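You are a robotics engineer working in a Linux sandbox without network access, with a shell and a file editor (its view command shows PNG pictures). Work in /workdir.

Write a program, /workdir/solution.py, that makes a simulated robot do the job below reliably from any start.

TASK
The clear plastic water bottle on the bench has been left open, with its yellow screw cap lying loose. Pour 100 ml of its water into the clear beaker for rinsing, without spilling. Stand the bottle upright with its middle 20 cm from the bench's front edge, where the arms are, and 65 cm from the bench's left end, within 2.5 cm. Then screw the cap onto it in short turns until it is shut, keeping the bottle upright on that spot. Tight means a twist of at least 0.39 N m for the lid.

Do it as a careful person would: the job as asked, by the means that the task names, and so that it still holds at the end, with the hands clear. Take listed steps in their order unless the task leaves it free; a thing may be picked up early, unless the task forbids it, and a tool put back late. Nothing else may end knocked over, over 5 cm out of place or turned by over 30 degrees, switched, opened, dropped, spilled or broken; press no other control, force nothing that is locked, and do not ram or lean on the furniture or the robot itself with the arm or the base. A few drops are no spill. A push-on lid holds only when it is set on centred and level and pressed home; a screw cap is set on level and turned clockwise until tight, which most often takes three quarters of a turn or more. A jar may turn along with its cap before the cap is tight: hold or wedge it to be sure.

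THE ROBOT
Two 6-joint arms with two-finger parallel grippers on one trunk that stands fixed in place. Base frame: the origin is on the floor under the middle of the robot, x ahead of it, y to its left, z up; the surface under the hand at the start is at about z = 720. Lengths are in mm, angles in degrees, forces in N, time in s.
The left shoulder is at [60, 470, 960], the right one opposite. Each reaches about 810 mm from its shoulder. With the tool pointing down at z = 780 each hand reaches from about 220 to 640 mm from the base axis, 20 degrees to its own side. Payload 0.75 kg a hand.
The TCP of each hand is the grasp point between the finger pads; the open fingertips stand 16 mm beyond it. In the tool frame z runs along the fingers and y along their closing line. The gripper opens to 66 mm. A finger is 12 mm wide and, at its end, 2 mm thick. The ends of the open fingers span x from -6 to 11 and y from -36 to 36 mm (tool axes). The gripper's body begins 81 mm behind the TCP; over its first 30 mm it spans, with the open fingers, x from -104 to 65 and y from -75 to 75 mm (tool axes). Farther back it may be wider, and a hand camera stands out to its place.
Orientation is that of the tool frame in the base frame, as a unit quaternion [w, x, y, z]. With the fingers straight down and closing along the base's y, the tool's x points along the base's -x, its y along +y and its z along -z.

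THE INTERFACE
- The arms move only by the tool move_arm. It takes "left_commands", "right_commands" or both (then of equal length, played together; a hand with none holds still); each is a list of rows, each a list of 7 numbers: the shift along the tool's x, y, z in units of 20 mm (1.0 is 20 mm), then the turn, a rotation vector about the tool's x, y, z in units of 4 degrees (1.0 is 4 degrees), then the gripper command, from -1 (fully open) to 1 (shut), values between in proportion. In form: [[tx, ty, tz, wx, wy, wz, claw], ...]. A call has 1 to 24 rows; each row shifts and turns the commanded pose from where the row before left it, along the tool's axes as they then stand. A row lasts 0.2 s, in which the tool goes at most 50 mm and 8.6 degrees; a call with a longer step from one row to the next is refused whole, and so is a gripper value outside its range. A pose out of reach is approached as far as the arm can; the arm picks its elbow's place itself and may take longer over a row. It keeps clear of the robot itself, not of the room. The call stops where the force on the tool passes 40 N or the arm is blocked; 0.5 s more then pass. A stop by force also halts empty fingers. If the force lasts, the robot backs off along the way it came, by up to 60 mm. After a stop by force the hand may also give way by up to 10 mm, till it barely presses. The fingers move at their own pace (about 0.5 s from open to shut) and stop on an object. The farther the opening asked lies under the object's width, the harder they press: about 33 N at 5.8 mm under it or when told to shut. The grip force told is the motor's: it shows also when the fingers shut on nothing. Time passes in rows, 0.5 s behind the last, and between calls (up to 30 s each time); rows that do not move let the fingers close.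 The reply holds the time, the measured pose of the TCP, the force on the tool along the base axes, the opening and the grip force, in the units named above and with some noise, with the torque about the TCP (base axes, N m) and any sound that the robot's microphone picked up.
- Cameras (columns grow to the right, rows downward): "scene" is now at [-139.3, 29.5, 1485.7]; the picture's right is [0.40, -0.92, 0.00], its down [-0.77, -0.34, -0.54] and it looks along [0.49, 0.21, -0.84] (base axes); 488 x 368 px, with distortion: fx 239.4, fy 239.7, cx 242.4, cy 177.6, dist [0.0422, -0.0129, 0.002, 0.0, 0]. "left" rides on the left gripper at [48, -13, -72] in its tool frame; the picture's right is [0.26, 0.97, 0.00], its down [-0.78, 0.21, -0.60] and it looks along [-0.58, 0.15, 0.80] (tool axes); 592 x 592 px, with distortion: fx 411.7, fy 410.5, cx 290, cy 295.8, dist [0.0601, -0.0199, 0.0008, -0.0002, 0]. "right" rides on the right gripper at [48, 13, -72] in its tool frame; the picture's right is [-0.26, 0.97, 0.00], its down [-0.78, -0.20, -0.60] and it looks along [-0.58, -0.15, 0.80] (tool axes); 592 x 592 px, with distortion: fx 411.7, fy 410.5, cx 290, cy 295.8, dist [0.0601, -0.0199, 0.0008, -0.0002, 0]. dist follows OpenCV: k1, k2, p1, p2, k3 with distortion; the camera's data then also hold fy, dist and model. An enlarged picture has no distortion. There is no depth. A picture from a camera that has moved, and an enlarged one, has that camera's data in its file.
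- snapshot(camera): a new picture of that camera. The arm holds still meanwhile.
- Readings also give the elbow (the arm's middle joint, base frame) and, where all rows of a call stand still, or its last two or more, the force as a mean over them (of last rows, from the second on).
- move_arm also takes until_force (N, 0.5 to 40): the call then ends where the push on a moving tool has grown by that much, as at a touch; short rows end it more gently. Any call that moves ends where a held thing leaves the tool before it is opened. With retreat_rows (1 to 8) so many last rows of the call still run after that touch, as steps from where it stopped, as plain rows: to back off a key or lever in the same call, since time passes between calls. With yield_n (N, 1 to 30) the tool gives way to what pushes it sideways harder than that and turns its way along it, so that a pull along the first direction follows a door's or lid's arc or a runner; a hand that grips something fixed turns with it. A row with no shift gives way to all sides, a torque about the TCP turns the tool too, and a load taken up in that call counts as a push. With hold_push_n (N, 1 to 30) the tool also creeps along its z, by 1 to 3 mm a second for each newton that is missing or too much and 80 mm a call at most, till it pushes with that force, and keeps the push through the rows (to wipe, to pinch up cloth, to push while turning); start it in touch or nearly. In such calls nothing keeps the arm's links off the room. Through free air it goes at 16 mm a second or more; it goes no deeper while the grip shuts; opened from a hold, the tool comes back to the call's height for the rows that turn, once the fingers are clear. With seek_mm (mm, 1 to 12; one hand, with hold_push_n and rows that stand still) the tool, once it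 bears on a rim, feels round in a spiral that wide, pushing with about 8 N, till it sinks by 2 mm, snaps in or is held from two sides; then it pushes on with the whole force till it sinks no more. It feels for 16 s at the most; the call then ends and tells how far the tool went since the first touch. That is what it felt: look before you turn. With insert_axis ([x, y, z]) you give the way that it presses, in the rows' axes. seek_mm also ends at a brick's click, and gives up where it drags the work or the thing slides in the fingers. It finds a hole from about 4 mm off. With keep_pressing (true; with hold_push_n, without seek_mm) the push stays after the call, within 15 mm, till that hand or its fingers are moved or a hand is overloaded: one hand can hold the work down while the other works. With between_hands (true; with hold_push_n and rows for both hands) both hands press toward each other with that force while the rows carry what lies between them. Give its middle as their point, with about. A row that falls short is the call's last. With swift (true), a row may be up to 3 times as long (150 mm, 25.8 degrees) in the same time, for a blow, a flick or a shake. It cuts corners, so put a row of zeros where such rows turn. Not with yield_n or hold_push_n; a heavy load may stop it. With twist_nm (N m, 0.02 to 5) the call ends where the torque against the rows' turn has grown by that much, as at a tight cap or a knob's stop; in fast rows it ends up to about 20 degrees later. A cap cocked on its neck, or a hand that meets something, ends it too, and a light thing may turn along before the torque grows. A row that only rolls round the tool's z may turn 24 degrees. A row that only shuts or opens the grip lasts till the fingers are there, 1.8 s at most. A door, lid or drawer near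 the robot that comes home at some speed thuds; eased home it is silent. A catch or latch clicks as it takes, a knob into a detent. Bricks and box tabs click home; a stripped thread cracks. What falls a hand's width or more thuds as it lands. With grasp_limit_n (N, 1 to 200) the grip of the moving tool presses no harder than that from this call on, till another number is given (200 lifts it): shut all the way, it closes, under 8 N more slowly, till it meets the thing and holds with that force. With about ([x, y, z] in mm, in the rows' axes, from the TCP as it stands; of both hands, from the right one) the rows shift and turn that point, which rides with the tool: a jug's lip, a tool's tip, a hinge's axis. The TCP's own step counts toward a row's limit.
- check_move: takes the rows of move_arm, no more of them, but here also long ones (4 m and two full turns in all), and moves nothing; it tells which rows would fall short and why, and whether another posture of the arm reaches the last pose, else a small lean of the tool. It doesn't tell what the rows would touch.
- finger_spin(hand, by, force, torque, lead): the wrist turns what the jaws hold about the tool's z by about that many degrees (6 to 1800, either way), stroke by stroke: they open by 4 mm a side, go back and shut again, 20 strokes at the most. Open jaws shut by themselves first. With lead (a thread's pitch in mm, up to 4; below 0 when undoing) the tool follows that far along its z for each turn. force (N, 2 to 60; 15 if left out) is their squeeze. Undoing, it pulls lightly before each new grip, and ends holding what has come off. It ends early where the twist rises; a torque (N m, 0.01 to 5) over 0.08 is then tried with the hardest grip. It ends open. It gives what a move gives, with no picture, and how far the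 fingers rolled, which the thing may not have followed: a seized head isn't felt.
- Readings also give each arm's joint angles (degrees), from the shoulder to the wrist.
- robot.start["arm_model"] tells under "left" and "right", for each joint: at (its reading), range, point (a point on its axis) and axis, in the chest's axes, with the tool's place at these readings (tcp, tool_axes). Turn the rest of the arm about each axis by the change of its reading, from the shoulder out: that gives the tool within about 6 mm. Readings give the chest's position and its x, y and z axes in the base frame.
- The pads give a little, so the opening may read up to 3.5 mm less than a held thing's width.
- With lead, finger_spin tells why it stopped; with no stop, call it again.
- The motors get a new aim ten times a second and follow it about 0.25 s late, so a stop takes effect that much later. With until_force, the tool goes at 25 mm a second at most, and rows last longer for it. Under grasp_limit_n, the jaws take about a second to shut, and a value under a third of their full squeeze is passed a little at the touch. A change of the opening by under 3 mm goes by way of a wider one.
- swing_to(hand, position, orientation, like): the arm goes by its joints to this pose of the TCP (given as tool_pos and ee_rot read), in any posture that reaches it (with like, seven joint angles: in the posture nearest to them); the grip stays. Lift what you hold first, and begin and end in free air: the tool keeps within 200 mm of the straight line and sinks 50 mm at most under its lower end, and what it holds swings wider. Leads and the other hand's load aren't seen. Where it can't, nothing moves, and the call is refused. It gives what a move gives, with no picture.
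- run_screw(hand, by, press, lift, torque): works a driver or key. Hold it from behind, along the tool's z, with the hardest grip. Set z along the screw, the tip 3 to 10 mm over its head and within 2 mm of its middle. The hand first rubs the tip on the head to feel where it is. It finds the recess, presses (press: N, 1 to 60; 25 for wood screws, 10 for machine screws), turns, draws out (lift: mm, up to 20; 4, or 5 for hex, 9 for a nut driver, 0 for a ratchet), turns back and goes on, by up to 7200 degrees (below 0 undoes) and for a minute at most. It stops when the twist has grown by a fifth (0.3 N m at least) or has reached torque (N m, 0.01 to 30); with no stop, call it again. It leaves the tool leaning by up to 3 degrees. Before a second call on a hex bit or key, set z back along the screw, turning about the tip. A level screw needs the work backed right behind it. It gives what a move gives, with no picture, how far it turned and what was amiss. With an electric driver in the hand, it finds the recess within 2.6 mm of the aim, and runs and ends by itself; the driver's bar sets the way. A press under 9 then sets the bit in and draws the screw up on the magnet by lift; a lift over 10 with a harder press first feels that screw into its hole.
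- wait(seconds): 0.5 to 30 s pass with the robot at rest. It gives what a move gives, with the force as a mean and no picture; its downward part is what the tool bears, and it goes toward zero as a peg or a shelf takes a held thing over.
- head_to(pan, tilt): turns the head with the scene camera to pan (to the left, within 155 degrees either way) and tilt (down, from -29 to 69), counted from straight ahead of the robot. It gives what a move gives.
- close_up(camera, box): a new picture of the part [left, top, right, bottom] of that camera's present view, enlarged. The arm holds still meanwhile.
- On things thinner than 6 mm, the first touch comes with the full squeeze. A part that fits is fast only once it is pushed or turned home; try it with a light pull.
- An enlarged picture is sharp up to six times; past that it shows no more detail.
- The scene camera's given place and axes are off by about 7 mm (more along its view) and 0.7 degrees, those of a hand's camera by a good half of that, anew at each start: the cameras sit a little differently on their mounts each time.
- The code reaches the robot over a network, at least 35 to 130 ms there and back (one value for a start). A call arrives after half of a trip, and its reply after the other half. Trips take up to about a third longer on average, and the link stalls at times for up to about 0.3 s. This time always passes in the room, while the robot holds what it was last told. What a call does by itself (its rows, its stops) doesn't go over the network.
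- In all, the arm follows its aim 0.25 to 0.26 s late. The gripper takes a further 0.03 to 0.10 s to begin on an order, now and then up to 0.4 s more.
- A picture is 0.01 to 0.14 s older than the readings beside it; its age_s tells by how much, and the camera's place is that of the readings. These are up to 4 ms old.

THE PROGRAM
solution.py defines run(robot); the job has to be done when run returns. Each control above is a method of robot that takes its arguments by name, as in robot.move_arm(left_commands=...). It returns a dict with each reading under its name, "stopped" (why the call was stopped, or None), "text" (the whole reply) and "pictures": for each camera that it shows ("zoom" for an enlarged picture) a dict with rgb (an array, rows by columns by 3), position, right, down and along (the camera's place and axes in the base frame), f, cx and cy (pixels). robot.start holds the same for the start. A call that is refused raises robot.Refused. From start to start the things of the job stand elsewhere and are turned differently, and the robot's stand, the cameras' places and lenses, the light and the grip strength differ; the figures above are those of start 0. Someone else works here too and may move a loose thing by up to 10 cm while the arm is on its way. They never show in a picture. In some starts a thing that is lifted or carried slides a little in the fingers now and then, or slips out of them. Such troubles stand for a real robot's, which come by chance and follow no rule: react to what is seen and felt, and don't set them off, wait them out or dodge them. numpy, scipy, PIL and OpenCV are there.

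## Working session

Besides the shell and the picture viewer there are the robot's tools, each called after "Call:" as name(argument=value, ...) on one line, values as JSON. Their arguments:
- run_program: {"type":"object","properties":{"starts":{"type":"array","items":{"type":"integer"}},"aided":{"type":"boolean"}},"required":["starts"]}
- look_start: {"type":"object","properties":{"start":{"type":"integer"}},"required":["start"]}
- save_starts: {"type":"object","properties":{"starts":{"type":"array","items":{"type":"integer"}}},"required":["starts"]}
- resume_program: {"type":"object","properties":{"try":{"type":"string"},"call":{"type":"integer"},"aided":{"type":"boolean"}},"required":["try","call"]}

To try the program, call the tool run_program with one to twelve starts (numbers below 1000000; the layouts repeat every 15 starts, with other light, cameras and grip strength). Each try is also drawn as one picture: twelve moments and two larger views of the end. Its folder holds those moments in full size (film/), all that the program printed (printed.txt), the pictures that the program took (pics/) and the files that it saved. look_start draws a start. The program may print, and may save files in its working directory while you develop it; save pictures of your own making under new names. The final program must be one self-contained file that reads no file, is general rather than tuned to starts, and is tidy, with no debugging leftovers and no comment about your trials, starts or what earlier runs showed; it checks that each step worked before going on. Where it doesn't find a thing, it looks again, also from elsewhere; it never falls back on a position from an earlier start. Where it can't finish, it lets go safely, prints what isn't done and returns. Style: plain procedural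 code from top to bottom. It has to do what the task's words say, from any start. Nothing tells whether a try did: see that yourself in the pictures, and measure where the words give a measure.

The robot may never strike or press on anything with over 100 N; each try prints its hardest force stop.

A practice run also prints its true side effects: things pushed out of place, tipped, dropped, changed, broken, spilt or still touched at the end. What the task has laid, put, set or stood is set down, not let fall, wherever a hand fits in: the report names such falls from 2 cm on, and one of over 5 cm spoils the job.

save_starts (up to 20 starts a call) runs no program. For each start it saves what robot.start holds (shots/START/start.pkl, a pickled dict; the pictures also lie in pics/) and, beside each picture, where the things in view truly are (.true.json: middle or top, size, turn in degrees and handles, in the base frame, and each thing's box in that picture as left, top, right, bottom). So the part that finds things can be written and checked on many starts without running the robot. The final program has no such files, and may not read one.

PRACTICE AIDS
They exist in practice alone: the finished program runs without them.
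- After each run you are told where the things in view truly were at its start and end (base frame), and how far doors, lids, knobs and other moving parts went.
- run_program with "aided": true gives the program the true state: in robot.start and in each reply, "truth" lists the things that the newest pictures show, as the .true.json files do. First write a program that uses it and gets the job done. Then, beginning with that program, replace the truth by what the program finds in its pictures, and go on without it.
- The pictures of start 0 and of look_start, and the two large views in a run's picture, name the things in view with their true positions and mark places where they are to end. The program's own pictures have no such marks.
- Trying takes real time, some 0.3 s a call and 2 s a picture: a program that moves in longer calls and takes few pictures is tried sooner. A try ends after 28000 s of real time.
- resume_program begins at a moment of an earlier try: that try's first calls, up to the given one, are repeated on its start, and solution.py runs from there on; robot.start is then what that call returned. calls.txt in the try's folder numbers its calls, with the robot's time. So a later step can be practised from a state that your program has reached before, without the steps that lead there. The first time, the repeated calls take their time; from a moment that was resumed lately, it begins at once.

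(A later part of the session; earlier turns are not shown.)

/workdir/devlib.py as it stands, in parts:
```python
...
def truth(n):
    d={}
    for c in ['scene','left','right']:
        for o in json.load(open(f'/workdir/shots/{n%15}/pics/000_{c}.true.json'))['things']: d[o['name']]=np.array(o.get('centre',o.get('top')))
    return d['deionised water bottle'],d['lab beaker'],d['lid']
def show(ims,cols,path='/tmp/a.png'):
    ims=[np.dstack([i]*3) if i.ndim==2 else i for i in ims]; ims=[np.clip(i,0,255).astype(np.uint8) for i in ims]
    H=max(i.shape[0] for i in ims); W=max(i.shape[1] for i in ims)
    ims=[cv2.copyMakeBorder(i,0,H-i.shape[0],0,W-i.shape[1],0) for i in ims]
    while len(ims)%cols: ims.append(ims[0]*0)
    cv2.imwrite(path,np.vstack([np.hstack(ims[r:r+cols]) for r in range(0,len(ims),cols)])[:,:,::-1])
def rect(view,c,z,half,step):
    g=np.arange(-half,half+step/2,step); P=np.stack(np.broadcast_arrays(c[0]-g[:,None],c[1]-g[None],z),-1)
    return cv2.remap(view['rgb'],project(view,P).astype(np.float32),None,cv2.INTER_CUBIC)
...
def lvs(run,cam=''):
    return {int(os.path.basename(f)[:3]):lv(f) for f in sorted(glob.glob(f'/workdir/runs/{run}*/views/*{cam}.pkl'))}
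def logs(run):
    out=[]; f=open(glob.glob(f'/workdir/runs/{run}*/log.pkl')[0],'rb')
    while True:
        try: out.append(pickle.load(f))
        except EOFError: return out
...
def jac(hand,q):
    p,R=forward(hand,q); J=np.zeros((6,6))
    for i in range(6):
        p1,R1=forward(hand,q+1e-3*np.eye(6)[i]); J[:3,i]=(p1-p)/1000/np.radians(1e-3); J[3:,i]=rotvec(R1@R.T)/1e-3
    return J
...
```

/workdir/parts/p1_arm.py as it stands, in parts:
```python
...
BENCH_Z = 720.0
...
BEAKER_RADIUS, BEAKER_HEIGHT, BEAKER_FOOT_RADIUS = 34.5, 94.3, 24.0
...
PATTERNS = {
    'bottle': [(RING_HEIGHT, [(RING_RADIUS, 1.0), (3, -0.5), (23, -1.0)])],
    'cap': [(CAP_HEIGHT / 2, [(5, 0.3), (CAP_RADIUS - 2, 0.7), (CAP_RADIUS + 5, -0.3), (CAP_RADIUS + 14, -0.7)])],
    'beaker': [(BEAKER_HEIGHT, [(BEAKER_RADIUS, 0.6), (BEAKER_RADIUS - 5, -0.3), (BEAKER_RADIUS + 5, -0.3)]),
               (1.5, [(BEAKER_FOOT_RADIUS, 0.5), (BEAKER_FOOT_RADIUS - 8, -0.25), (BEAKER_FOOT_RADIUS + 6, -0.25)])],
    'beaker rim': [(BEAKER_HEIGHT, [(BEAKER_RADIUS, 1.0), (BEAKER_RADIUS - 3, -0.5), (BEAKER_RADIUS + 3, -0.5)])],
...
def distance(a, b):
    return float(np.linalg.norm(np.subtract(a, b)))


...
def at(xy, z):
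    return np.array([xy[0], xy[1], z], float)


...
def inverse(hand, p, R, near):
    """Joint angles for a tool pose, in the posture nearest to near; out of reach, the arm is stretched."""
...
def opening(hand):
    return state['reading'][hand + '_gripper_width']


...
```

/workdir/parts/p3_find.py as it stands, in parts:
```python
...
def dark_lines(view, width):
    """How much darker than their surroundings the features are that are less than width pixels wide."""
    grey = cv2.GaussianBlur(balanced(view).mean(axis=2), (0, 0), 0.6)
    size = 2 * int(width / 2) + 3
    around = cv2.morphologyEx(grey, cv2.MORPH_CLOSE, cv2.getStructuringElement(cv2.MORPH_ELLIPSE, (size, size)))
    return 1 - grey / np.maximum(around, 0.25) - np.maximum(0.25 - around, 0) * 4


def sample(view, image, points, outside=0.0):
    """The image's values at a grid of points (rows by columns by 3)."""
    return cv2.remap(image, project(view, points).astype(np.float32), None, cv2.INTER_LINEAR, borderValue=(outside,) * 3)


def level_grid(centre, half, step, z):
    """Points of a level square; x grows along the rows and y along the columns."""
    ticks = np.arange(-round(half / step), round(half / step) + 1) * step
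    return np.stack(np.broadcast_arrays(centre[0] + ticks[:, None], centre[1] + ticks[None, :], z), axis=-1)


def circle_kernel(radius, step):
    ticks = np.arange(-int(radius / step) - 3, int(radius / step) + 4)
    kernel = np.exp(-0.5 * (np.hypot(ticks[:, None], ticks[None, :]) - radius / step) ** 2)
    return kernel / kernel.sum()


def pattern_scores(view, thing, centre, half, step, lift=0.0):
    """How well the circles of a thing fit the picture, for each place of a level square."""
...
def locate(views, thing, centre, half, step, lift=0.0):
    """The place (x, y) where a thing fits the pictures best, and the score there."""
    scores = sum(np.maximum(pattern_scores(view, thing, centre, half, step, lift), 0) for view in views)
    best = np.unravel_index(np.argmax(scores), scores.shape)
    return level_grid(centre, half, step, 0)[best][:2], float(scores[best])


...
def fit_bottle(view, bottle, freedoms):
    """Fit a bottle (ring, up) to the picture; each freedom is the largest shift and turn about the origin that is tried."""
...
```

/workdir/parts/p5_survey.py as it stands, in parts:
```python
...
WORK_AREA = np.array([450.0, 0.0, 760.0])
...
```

View /tmp/a.png

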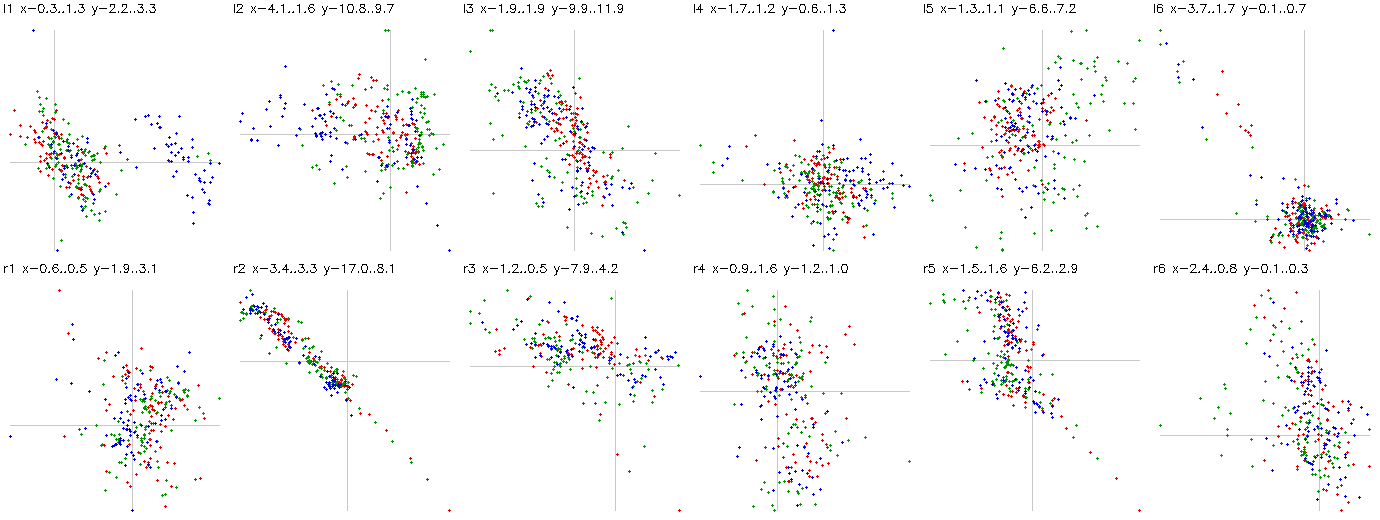

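```bash
cd /workdir && cat > t32.py <<'E'
from devlib import *
def data(run,hand,t0=120,t1=1e9):
    L=logs(run); D=[]
    for l,n in zip(L,L[1:]):
        r=l['reading']
        if l['args'].get('hold_push_n') and not r['stopped']: break
        if r['t']<t0 or r['t']>t1 or l['control']!='move_arm' or hand+'_commands' not in l['args'] or r['stopped']: continue
        q=np.delete(np.array(r[hand+'_joint angles']),2); w,x,y,z=r[hand+'_ee_rot']
        q=inverse(hand,np.array(r[hand+'_tool_pos']),Rotation.from_quat([x,y,z,w]).as_matrix(),q)
        D.append((q,inverse(hand,*n['cmd'][hand],q)-q,np.array(r[hand+'_force']),np.array(r[hand+'_wrist_torque']),r['t']))
    return D
if __name__=='__main__':
  for s in (15,17,20):
   for hand in ('left','right'):
    D=data('016_start%d'%s,hand)
    for name in ('pinv3','full','damp.05','damp.1'):
        A=[];b=[]
        for q,lag,F,M,t in D:
            J=jac(hand,q)
            if name=='pinv3': P=np.linalg.pinv(J[:3].T)
            elif name=='full': P=np.linalg.inv(J.T)[:3]
            else: P=(np.linalg.inv(J@J.T+float(name[4:])**2*np.eye(6))@J)[:3]
            A.append(np.c_[-P*lag,P]); b.append(F)
        A=np.vstack(A); b=np.concatenate(b); x=np.linalg.lstsq(A,b,rcond=None)[0]
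        print(s,hand,name,x,'rms %.2f of %.2f'%((A@x-b).std(),b.std()))
E
python t32.py
```

```text
15 left pinv3 [ 2.81e+00  2.80e+00  9.12e+00  2.04e+00  4.08e+00 -2.36e+09  4.63e-02  6.00e-01 -7.81e-02  7.67e-01  1.65e+00 -1.03e+10] rms 3.37 of 6.11
15 left full [ 1.25  2.05  3.48  0.61 -1.73 -0.23 -0.2  -0.95  0.28  0.7   0.18  0.61] rms 3.14 of 6.11
15 left damp.05 [ 1.34  2.22  3.91  0.59 -1.61 -0.22 -0.43 -0.92  0.44  1.05  0.22  0.92] rms 3.15 of 6.11
15 left damp.1 [ 1.54  2.64  5.14  0.55 -1.34 -0.21 -0.67 -0.92  0.78  1.5   0.26  1.28] rms 3.19 of 6.11
15 right pinv3 [ 3.92e+00  2.88e+00  3.25e+00  5.40e+00  1.55e+00  4.98e+08  1.28e+00 -1.97e+00 -2.93e-01  4.18e+00 -2.61e+00  8.22e+09] rms 2.60 of 7.08
15 right full [ 2.35  2.3   3.27 -0.69  0.1  -0.13  3.62 -2.3  -0.33 -3.91  0.34 -2.03] rms 2.32 of 7.08
15 right damp.05 [ 2.37  2.42  3.53 -0.65  0.15 -0.18  3.69 -2.36 -0.3  -4.    0.43 -2.11] rms 2.32 of 7.08
15 right damp.1 [ 2.44  2.76  4.27 -0.54  0.29 -0.31  3.71 -2.54 -0.24 -4.09  0.67 -2.25] rms 2.33 of 7.08
17 left pinv3 [ 4.18  3.53 11.34  4.6   7.42  0.    0.94  0.58 -1.89 -1.62  1.11  0.  ] rms 7.35 of 11.16
17 left full [ 0.19  1.8   1.86  0.24 -3.73 -0.36  0.7  -0.79 -0.84 -2.67 -1.02 -1.36] rms 6.89 of 11.16
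17 left damp.05 [ 0.31  2.31  2.16 -0.13 -2.81 -0.27  0.85 -0.81 -0.9  -1.85 -1.02 -1.22] rms 7.15 of 11.16
17 left damp.1 [ 0.75  3.26  3.24 -1.   -0.26 -0.08  1.52 -1.55 -1.72  1.32 -1.58 -0.85] rms 7.49 of 11.16
17 right pinv3 [ 5.76e-01  2.60e+00  3.05e+00  4.90e+00  4.95e-01  9.78e+09 -1.95e-01 -4.18e+00 -3.47e-01 -1.71e+00  3.48e+00  4.75e+09] rms 2.48 of 6.70
17 right full [ 1.78  2.25  3.11 -0.32  0.97 -0.08  1.28 -2.28 -0.47 -1.54  0.19 -1.46] rms 2.32 of 6.70
17 right damp.05 [ 1.92  2.37  3.38 -0.42  1.06 -0.09  1.27 -2.35 -0.47 -1.54  0.21 -1.46] rms 2.32 of 6.70
17 right damp.1 [ 2.29  2.72  4.11 -0.63  1.36 -0.11  1.31 -2.59 -0.46 -1.62  0.27 -1.5 ] rms 2.36 of 6.70
20 left pinv3 [ 7.71e-02  2.13e-01  3.22e-01 -4.08e-01 -5.63e+00  4.77e+11  1.62e-01 -1.72e+00  1.87e+00 -4.18e-01 -1.67e-01 -2.37e+11] rms 7.26 of 7.78
20 left full [ 2.79 -0.52  0.95 -9.97  2.78  1.22  0.02 -1.08  0.09  2.09 -0.62  0.73] rms 6.75 of 7.78
20 left damp.05 [  2.93  -0.56   1.02 -10.5    3.15   1.28   0.26  -0.66   0.6    2.08  -0.24   0.5 ] rms 6.86 of 7.78
20 left damp.1 [  3.21  -0.63   1.15 -11.52   3.75   1.4    1.19  -0.21   1.24   1.62   0.22  -0.48] rms 7.07 of 7.78
20 right pinv3 [ 2.30e+00  3.45e+00  1.68e+00  5.47e+00  2.02e-01  2.05e+10  8.49e-01 -3.67e+00  5.40e-01  1.68e+00 -9.13e-01  6.28e+09] rms 1.89 of 6.17
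20 right full [ 2.11  2.75  1.99 -0.81  0.01  0.37 -0.06 -3.49 -0.07 -0.18 -0.21 -0.46] rms 1.81 of 6.17
20 right damp.05 [ 2.22  2.89  2.15 -0.83  0.    0.4  -0.2  -3.59 -0.   -0.06 -0.12 -0.46] rms 1.83 of 6.17
20 right damp.1 [ 2.49  3.29  2.62 -0.89  0.    0.48 -0.63 -3.9   0.18  0.32  0.12 -0.45] rms 1.89 of 6.17
```

```bash
cd /workdir
cat > t33.py <<'E'
from devlib import *
ims=[]
P={'both':PATTERNS['beaker'],
 'rim5':[(BEAKER_HEIGHT, [(BEAKER_RADIUS, 1.0), (BEAKER_RADIUS - 5, -0.5), (BEAKER_RADIUS + 5, -0.5)])],
 'rim3':PATTERNS['beaker rim']}
for s in (15,16,17,18,19,20):
    V=lvs('016_start%d'%s,'scene'); b=truth(s)[1]
    for k,v in V.items():
        if v['K'][0,0]>1500: continue
        out=[]
        for name in P:
            PATTERNS['beaker x']=P[name]
            S=pattern_scores(v,'beaker x',WORK_AREA,330,1.5); G=level_grid(WORK_AREA,330,1.5,0)
            near=np.linalg.norm(G[...,:2]-b[:2],axis=-1)<15
            out.append('%s %.2f/%.2f'%(name,S[near].max(),S[~near].max()))
        print(s,k,'%.0f'%v['t'],v['rgb'].shape,'f%.0f'%v['K'][0,0],*out)
        if 200<v['t']<300: ims.append(rect(v,b,814,100,0.8))
show(ims[:12],6)
E
python t33.py
```

```text
15 54 71 (372, 488, 3) f592 both 0.68/0.13 rim5 0.47/0.18 rim3 0.32/0.09
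15 55 71 (372, 488, 3) f592 both 0.68/0.13 rim5 0.47/0.18 rim3 0.32/0.09
15 163 267 (372, 488, 3) f592 both 0.24/0.13 rim5 0.42/0.20 rim3 0.28/0.13
15 171 279 (372, 488, 3) f592 both 0.23/0.13 rim5 0.41/0.20 rim3 0.28/0.13
15 316 434 (372, 488, 3) f592 both 0.16/0.13 rim5 0.28/0.18 rim3 0.19/0.08
16 54 72 (372, 488, 3) f596 both 0.64/0.18 rim5 0.47/0.16 rim3 0.32/0.09
16 55 72 (372, 488, 3) f596 both 0.64/0.18 rim5 0.48/0.16 rim3 0.32/0.09
16 159 265 (372, 488, 3) f596 both 0.23/0.18 rim5 0.46/0.19 rim3 0.30/0.11
16 165 274 (372, 488, 3) f596 both 0.22/0.18 rim5 0.45/0.18 rim3 0.29/0.11
17 54 71 (372, 488, 3) f600 both 0.68/0.15 rim5 0.47/0.22 rim3 0.31/0.13
17 55 71 (372, 488, 3) f600 both 0.68/0.14 rim5 0.47/0.22 rim3 0.31/0.13
17 161 264 (372, 488, 3) f600 both 0.23/0.17 rim5 0.42/0.18 rim3 0.28/0.08
17 171 279 (372, 488, 3) f600 both 0.23/0.17 rim5 0.42/0.18 rim3 0.27/0.09
17 331 453 (372, 488, 3) f600 both 0.23/0.17 rim5 0.42/0.23 rim3 0.28/0.14
17 332 453 (372, 488, 3) f1339 both 0.21/0.19 rim5 0.43/0.24 rim3 0.30/0.14
18 54 72 (372, 488, 3) f594 both 0.68/0.15 rim5 0.48/0.22 rim3 0.32/0.14
18 55 72 (372, 488, 3) f594 both 0.68/0.16 rim5 0.48/0.22 rim3 0.32/0.14
18 164 277 (372, 488, 3) f594 both 0.20/0.17 rim5 0.39/0.15 rim3 0.26/0.08
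19 54 73 (372, 488, 3) f594 both 0.72/0.16 rim5 0.56/0.17 rim3 0.37/0.10
19 55 73 (372, 488, 3) f594 both 0.72/0.15 rim5 0.56/0.17 rim3 0.37/0.10
19 160 270 (372, 488, 3) f594 both 0.31/0.16 rim5 0.51/0.17 rim3 0.34/0.11
20 54 71 (372, 488, 3) f607 both 0.65/0.16 rim5 0.40/0.19 rim3 0.25/0.09
20 55 71 (372, 488, 3) f607 both 0.65/0.16 rim5 0.40/0.19 rim3 0.25/0.09
20 151 255 (372, 488, 3) f607 both 0.18/0.14 rim5 0.31/0.19 rim3 0.20/0.10
20 161 270 (372, 488, 3) f607 both 0.18/0.14 rim5 0.32/0.19 rim3 0.21/0.09
20 309 449 (372, 488, 3) f607 both 0.16/0.15 rim5 0.29/0.19 rim3 0.19/0.10
20 310 449 (372, 488, 3) f1460 both 0.19/0.12 rim5 0.37/0.15 rim3 0.26/0.09
```

View /tmp/a.png

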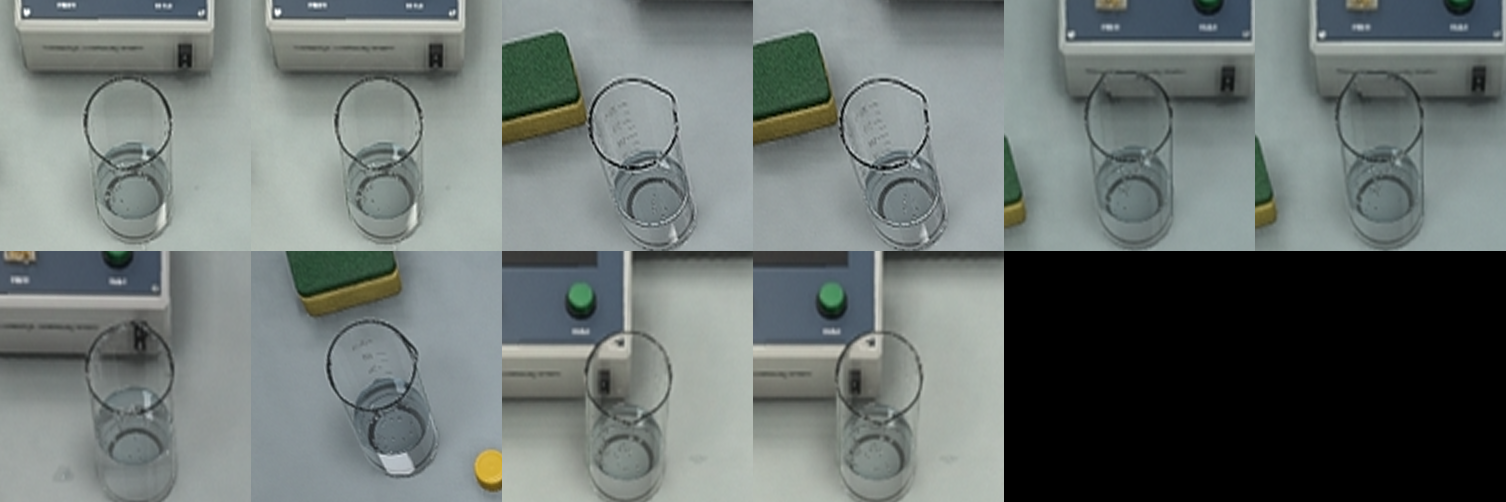

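```bash
cd /workdir && cat > t34.py <<'E'
from devlib import *
def scores(view,sat,w,off,step=1.5,floor=0.0):
    centre,half=WORK_AREA,330
    image=np.clip((dark_lines(view, w * view['K'][0, 0] / distance(at(centre, BENCH_Z + 50), view['p']))-floor) / sat, 0, 1)
    border = round(45 / step); top = sample(view, image, level_grid(centre, (round(half / step) + border) * step, step, BENCH_Z + BEAKER_HEIGHT))
    return sum(wt*cv2.filter2D(top,-1,circle_kernel(BEAKER_RADIUS+o,step))[border:-border,border:-border] for o,wt in ((0,1),(-off,-.5),(off,-.5)))
G=level_grid(WORK_AREA,330,1.5,0)
Vs=[]
for s in (15,16,17,18,19,20):
    V=lvs('016_start%d'%s,'scene'); Vs+=[(v,truth(s)[1]) for v in V.values() if v['K'][0,0]<700 and v['t']<300][::2]
for sat in (0.1,0.15,0.3):
  for w in (3,6):
   for off in (4,5,7):
    for floor in (0,0.03):
      r=[]
      for v,b in Vs:
        S=scores(v,sat,w,off,floor=floor); near=np.linalg.norm(G[...,:2]-b[:2],axis=-1)<15; r.append((S[near].max(),S[~near].max()))
      r=np.array(r); print(sat,w,off,floor,'true min %.2f false max %.2f ratio %.2f'%(r[:,0].min(),r[:,1].max(),r[:,0].min()/r[:,1].max()))
E
python t34.py
```

```text
0.1 3 4 0 true min 0.30 false max 0.20 ratio 1.50
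0.1 3 4 0.03 true min 0.27 false max 0.18 ratio 1.51
0.1 3 5 0 true min 0.34 false max 0.22 ratio 1.55
0.1 3 5 0.03 true min 0.31 false max 0.20 ratio 1.57
0.1 3 7 0 true min 0.36 false max 0.22 ratio 1.62
0.1 3 7 0.03 true min 0.33 false max 0.20 ratio 1.64
0.1 6 4 0 true min 0.36 false max 0.27 ratio 1.31
0.1 6 4 0.03 true min 0.35 false max 0.26 ratio 1.34
0.1 6 5 0 true min 0.42 false max 0.33 ratio 1.28
0.1 6 5 0.03 true min 0.41 false max 0.31 ratio 1.31
0.1 6 7 0 true min 0.46 false max 0.36 ratio 1.28
0.1 6 7 0.03 true min 0.45 false max 0.34 ratio 1.33
0.15 3 4 0 true min 0.27 false max 0.18 ratio 1.52
0.15 3 4 0.03 true min 0.23 false max 0.15 ratio 1.53
0.15 3 5 0 true min 0.30 false max 0.19 ratio 1.57
0.15 3 5 0.03 true min 0.26 false max 0.16 ratio 1.58
0.15 3 7 0 true min 0.32 false max 0.19 ratio 1.64
0.15 3 7 0.03 true min 0.28 false max 0.17 ratio 1.62
0.15 6 4 0 true min 0.34 false max 0.26 ratio 1.30
0.15 6 4 0.03 true min 0.33 false max 0.25 ratio 1.32
0.15 6 5 0 true min 0.40 false max 0.31 ratio 1.27
0.15 6 5 0.03 true min 0.38 false max 0.29 ratio 1.30
0.15 6 7 0 true min 0.44 false max 0.34 ratio 1.29
0.15 6 7 0.03 true min 0.42 false max 0.32 ratio 1.31
0.3 3 4 0 true min 0.16 false max 0.12 ratio 1.32
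0.3 3 4 0.03 true min 0.14 false max 0.12 ratio 1.12
0.3 3 5 0 true min 0.18 false max 0.15 ratio 1.26
0.3 3 5 0.03 true min 0.15 false max 0.14 ratio 1.07
0.3 3 7 0 true min 0.19 false max 0.16 ratio 1.21
0.3 3 7 0.03 true min 0.16 false max 0.16 ratio 1.03
0.3 6 4 0 true min 0.27 false max 0.19 ratio 1.41
0.3 6 4 0.03 true min 0.24 false max 0.16 ratio 1.49
0.3 6 5 0 true min 0.31 false max 0.22 ratio 1.38
0.3 6 5 0.03 true min 0.28 false max 0.19 ratio 1.46
0.3 6 7 0 true min 0.33 false max 0.24 ratio 1.38
0.3 6 7 0.03 true min 0.30 false max 0.24 ratio 1.27
```

```bash
cd /workdir && cat > t35.py <<'E'
from devlib import *
rng=np.random.default_rng(0)
for s in (15,16,17,18,19,20):
    V=lvs('016_start%d'%s,'right'); ks=list(V)
    for k in ks[:3]+ks[-1:]:
        v=V[k]; p,R=v['tools']['right']
        if p[2]>860: continue
        c,sc=locate([v],'bottle',p+30*R[:,2],70,0.5); 
        res=[]
        for i in range(3):
            (ring,_),score=fit_bottle(v,(at(c+rng.uniform(-20,20,2),919.5),Z),np.diag([25.,25,3,0,0,0])[:3]); res.append('%s %.2f'%(ring-at(c,919.5),score))
        print(s,'%.0f'%v['t'],'d%.0f'%distance(c,p[:2]),'%.2f'%sc,*res)
E
python t35.py
```

```text
15 122 d73 0.64 [ 0.01 -0.86  0.35] 1.99 [ 0.14 -0.84  0.38] 1.99 [ 0.03 -0.68  0.38] 1.99
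15 133 d30 0.70 [-0.17 -0.45  0.19] 1.71 [-0.07 -0.32  0.25] 1.72 [-0.12 -0.36  0.22] 1.72
15 144 d1 0.39 [0.48 1.12 0.62] 1.15 [0.34 1.06 0.52] 1.14 [-0.07 -0.44 -0.66] 1.08
15 328 d9 0.68 [0.05 1.31 0.99] 1.62 [0.13 1.63 1.28] 1.66 [0.32 1.98 1.63] 1.61
16 123 d73 0.68 [-0.6  -0.75 -0.88] 2.08 [-0.67 -0.8  -0.87] 2.08 [-0.64 -0.73 -0.87] 2.08
16 130 d31 0.69 [-0.81 -0.29 -0.6 ] 2.17 [-0.78 -0.27 -0.56] 2.17 [-0.8  -0.31 -0.62] 2.17
16 141 d1 0.47 [ 0.18 -0.55 -0.22] 1.49 [ 0.17 -0.47 -0.25] 1.49 [-0.01 -0.34 -0.25] 1.49
16 330 d15 0.71 [0.37 0.8  0.21] 2.03 [0.35 0.74 0.18] 2.03 [0.27 0.74 0.18] 2.03
17 123 d74 0.68 [1.05 0.31 0.72] 1.90 [1.05 0.51 0.78] 1.90 [1.   0.31 0.72] 1.90
17 133 d32 0.68 [0.73 0.57 0.55] 1.90 [0.36 0.13 0.35] 1.89 [0.44 0.3  0.4 ] 1.89
17 141 d1 0.63 [1.12 0.69 0.71] 1.57 [1.07 0.62 0.66] 1.58 [1.07 0.63 0.69] 1.58
17 331 d1 0.63 [1.01 0.75 1.41] 1.65 [0.85 0.88 1.47] 1.65 [1.01 0.93 1.5 ] 1.64
18 122 d73 0.67 [ 0.49 -0.04  0.66] 2.03 [ 0.53 -0.12  0.66] 2.03 [ 0.4  -0.23  0.6 ] 2.03
18 134 d30 0.67 [0.52 0.5  0.81] 1.90 [0.68 0.43 0.78] 1.90 [0.64 0.49 0.78] 1.90
18 141 d1 0.34 [0.74 1.04 0.84] 1.30 [0.63 1.13 0.85] 1.31 [0.47 1.07 0.71] 1.28
19 124 d74 0.69 [ 0.66 -0.53 -0.35] 1.98 [ 0.62 -0.55 -0.38] 1.98 [ 0.5  -0.71 -0.4 ] 1.98
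19 135 d30 0.71 [ 0.26 -0.09 -0.18] 1.76 [ 0.22 -0.14 -0.16] 1.76 [ 0.23 -0.02 -0.18] 1.76
19 145 d1 0.52 [1.67 0.28 1.35] 1.27 [ 1.05 -0.01  0.62] 1.29 [1.09 0.05 0.71] 1.30
20 123 d75 0.71 [-0.41 -0.34  0.35] 1.99 [-0.36 -0.37  0.35] 1.99 [-0.32 -0.36  0.34] 1.99
20 128 d30 0.70 [-0.37 -0.27  0.28] 2.12 [-0.27 -0.42  0.22] 2.12 [-0.41 -0.39  0.25] 2.12
20 138 d2 0.64 [-0.26  0.34  0.38] 1.85 [-0.36  0.4   0.4 ] 1.85 [-0.27  0.32  0.37] 1.85
20 322 d1 0.64 [0.15 0.75 0.88] 1.61 [0.08 0.91 0.91] 1.61 [0.07 0.85 0.87] 1.61
```

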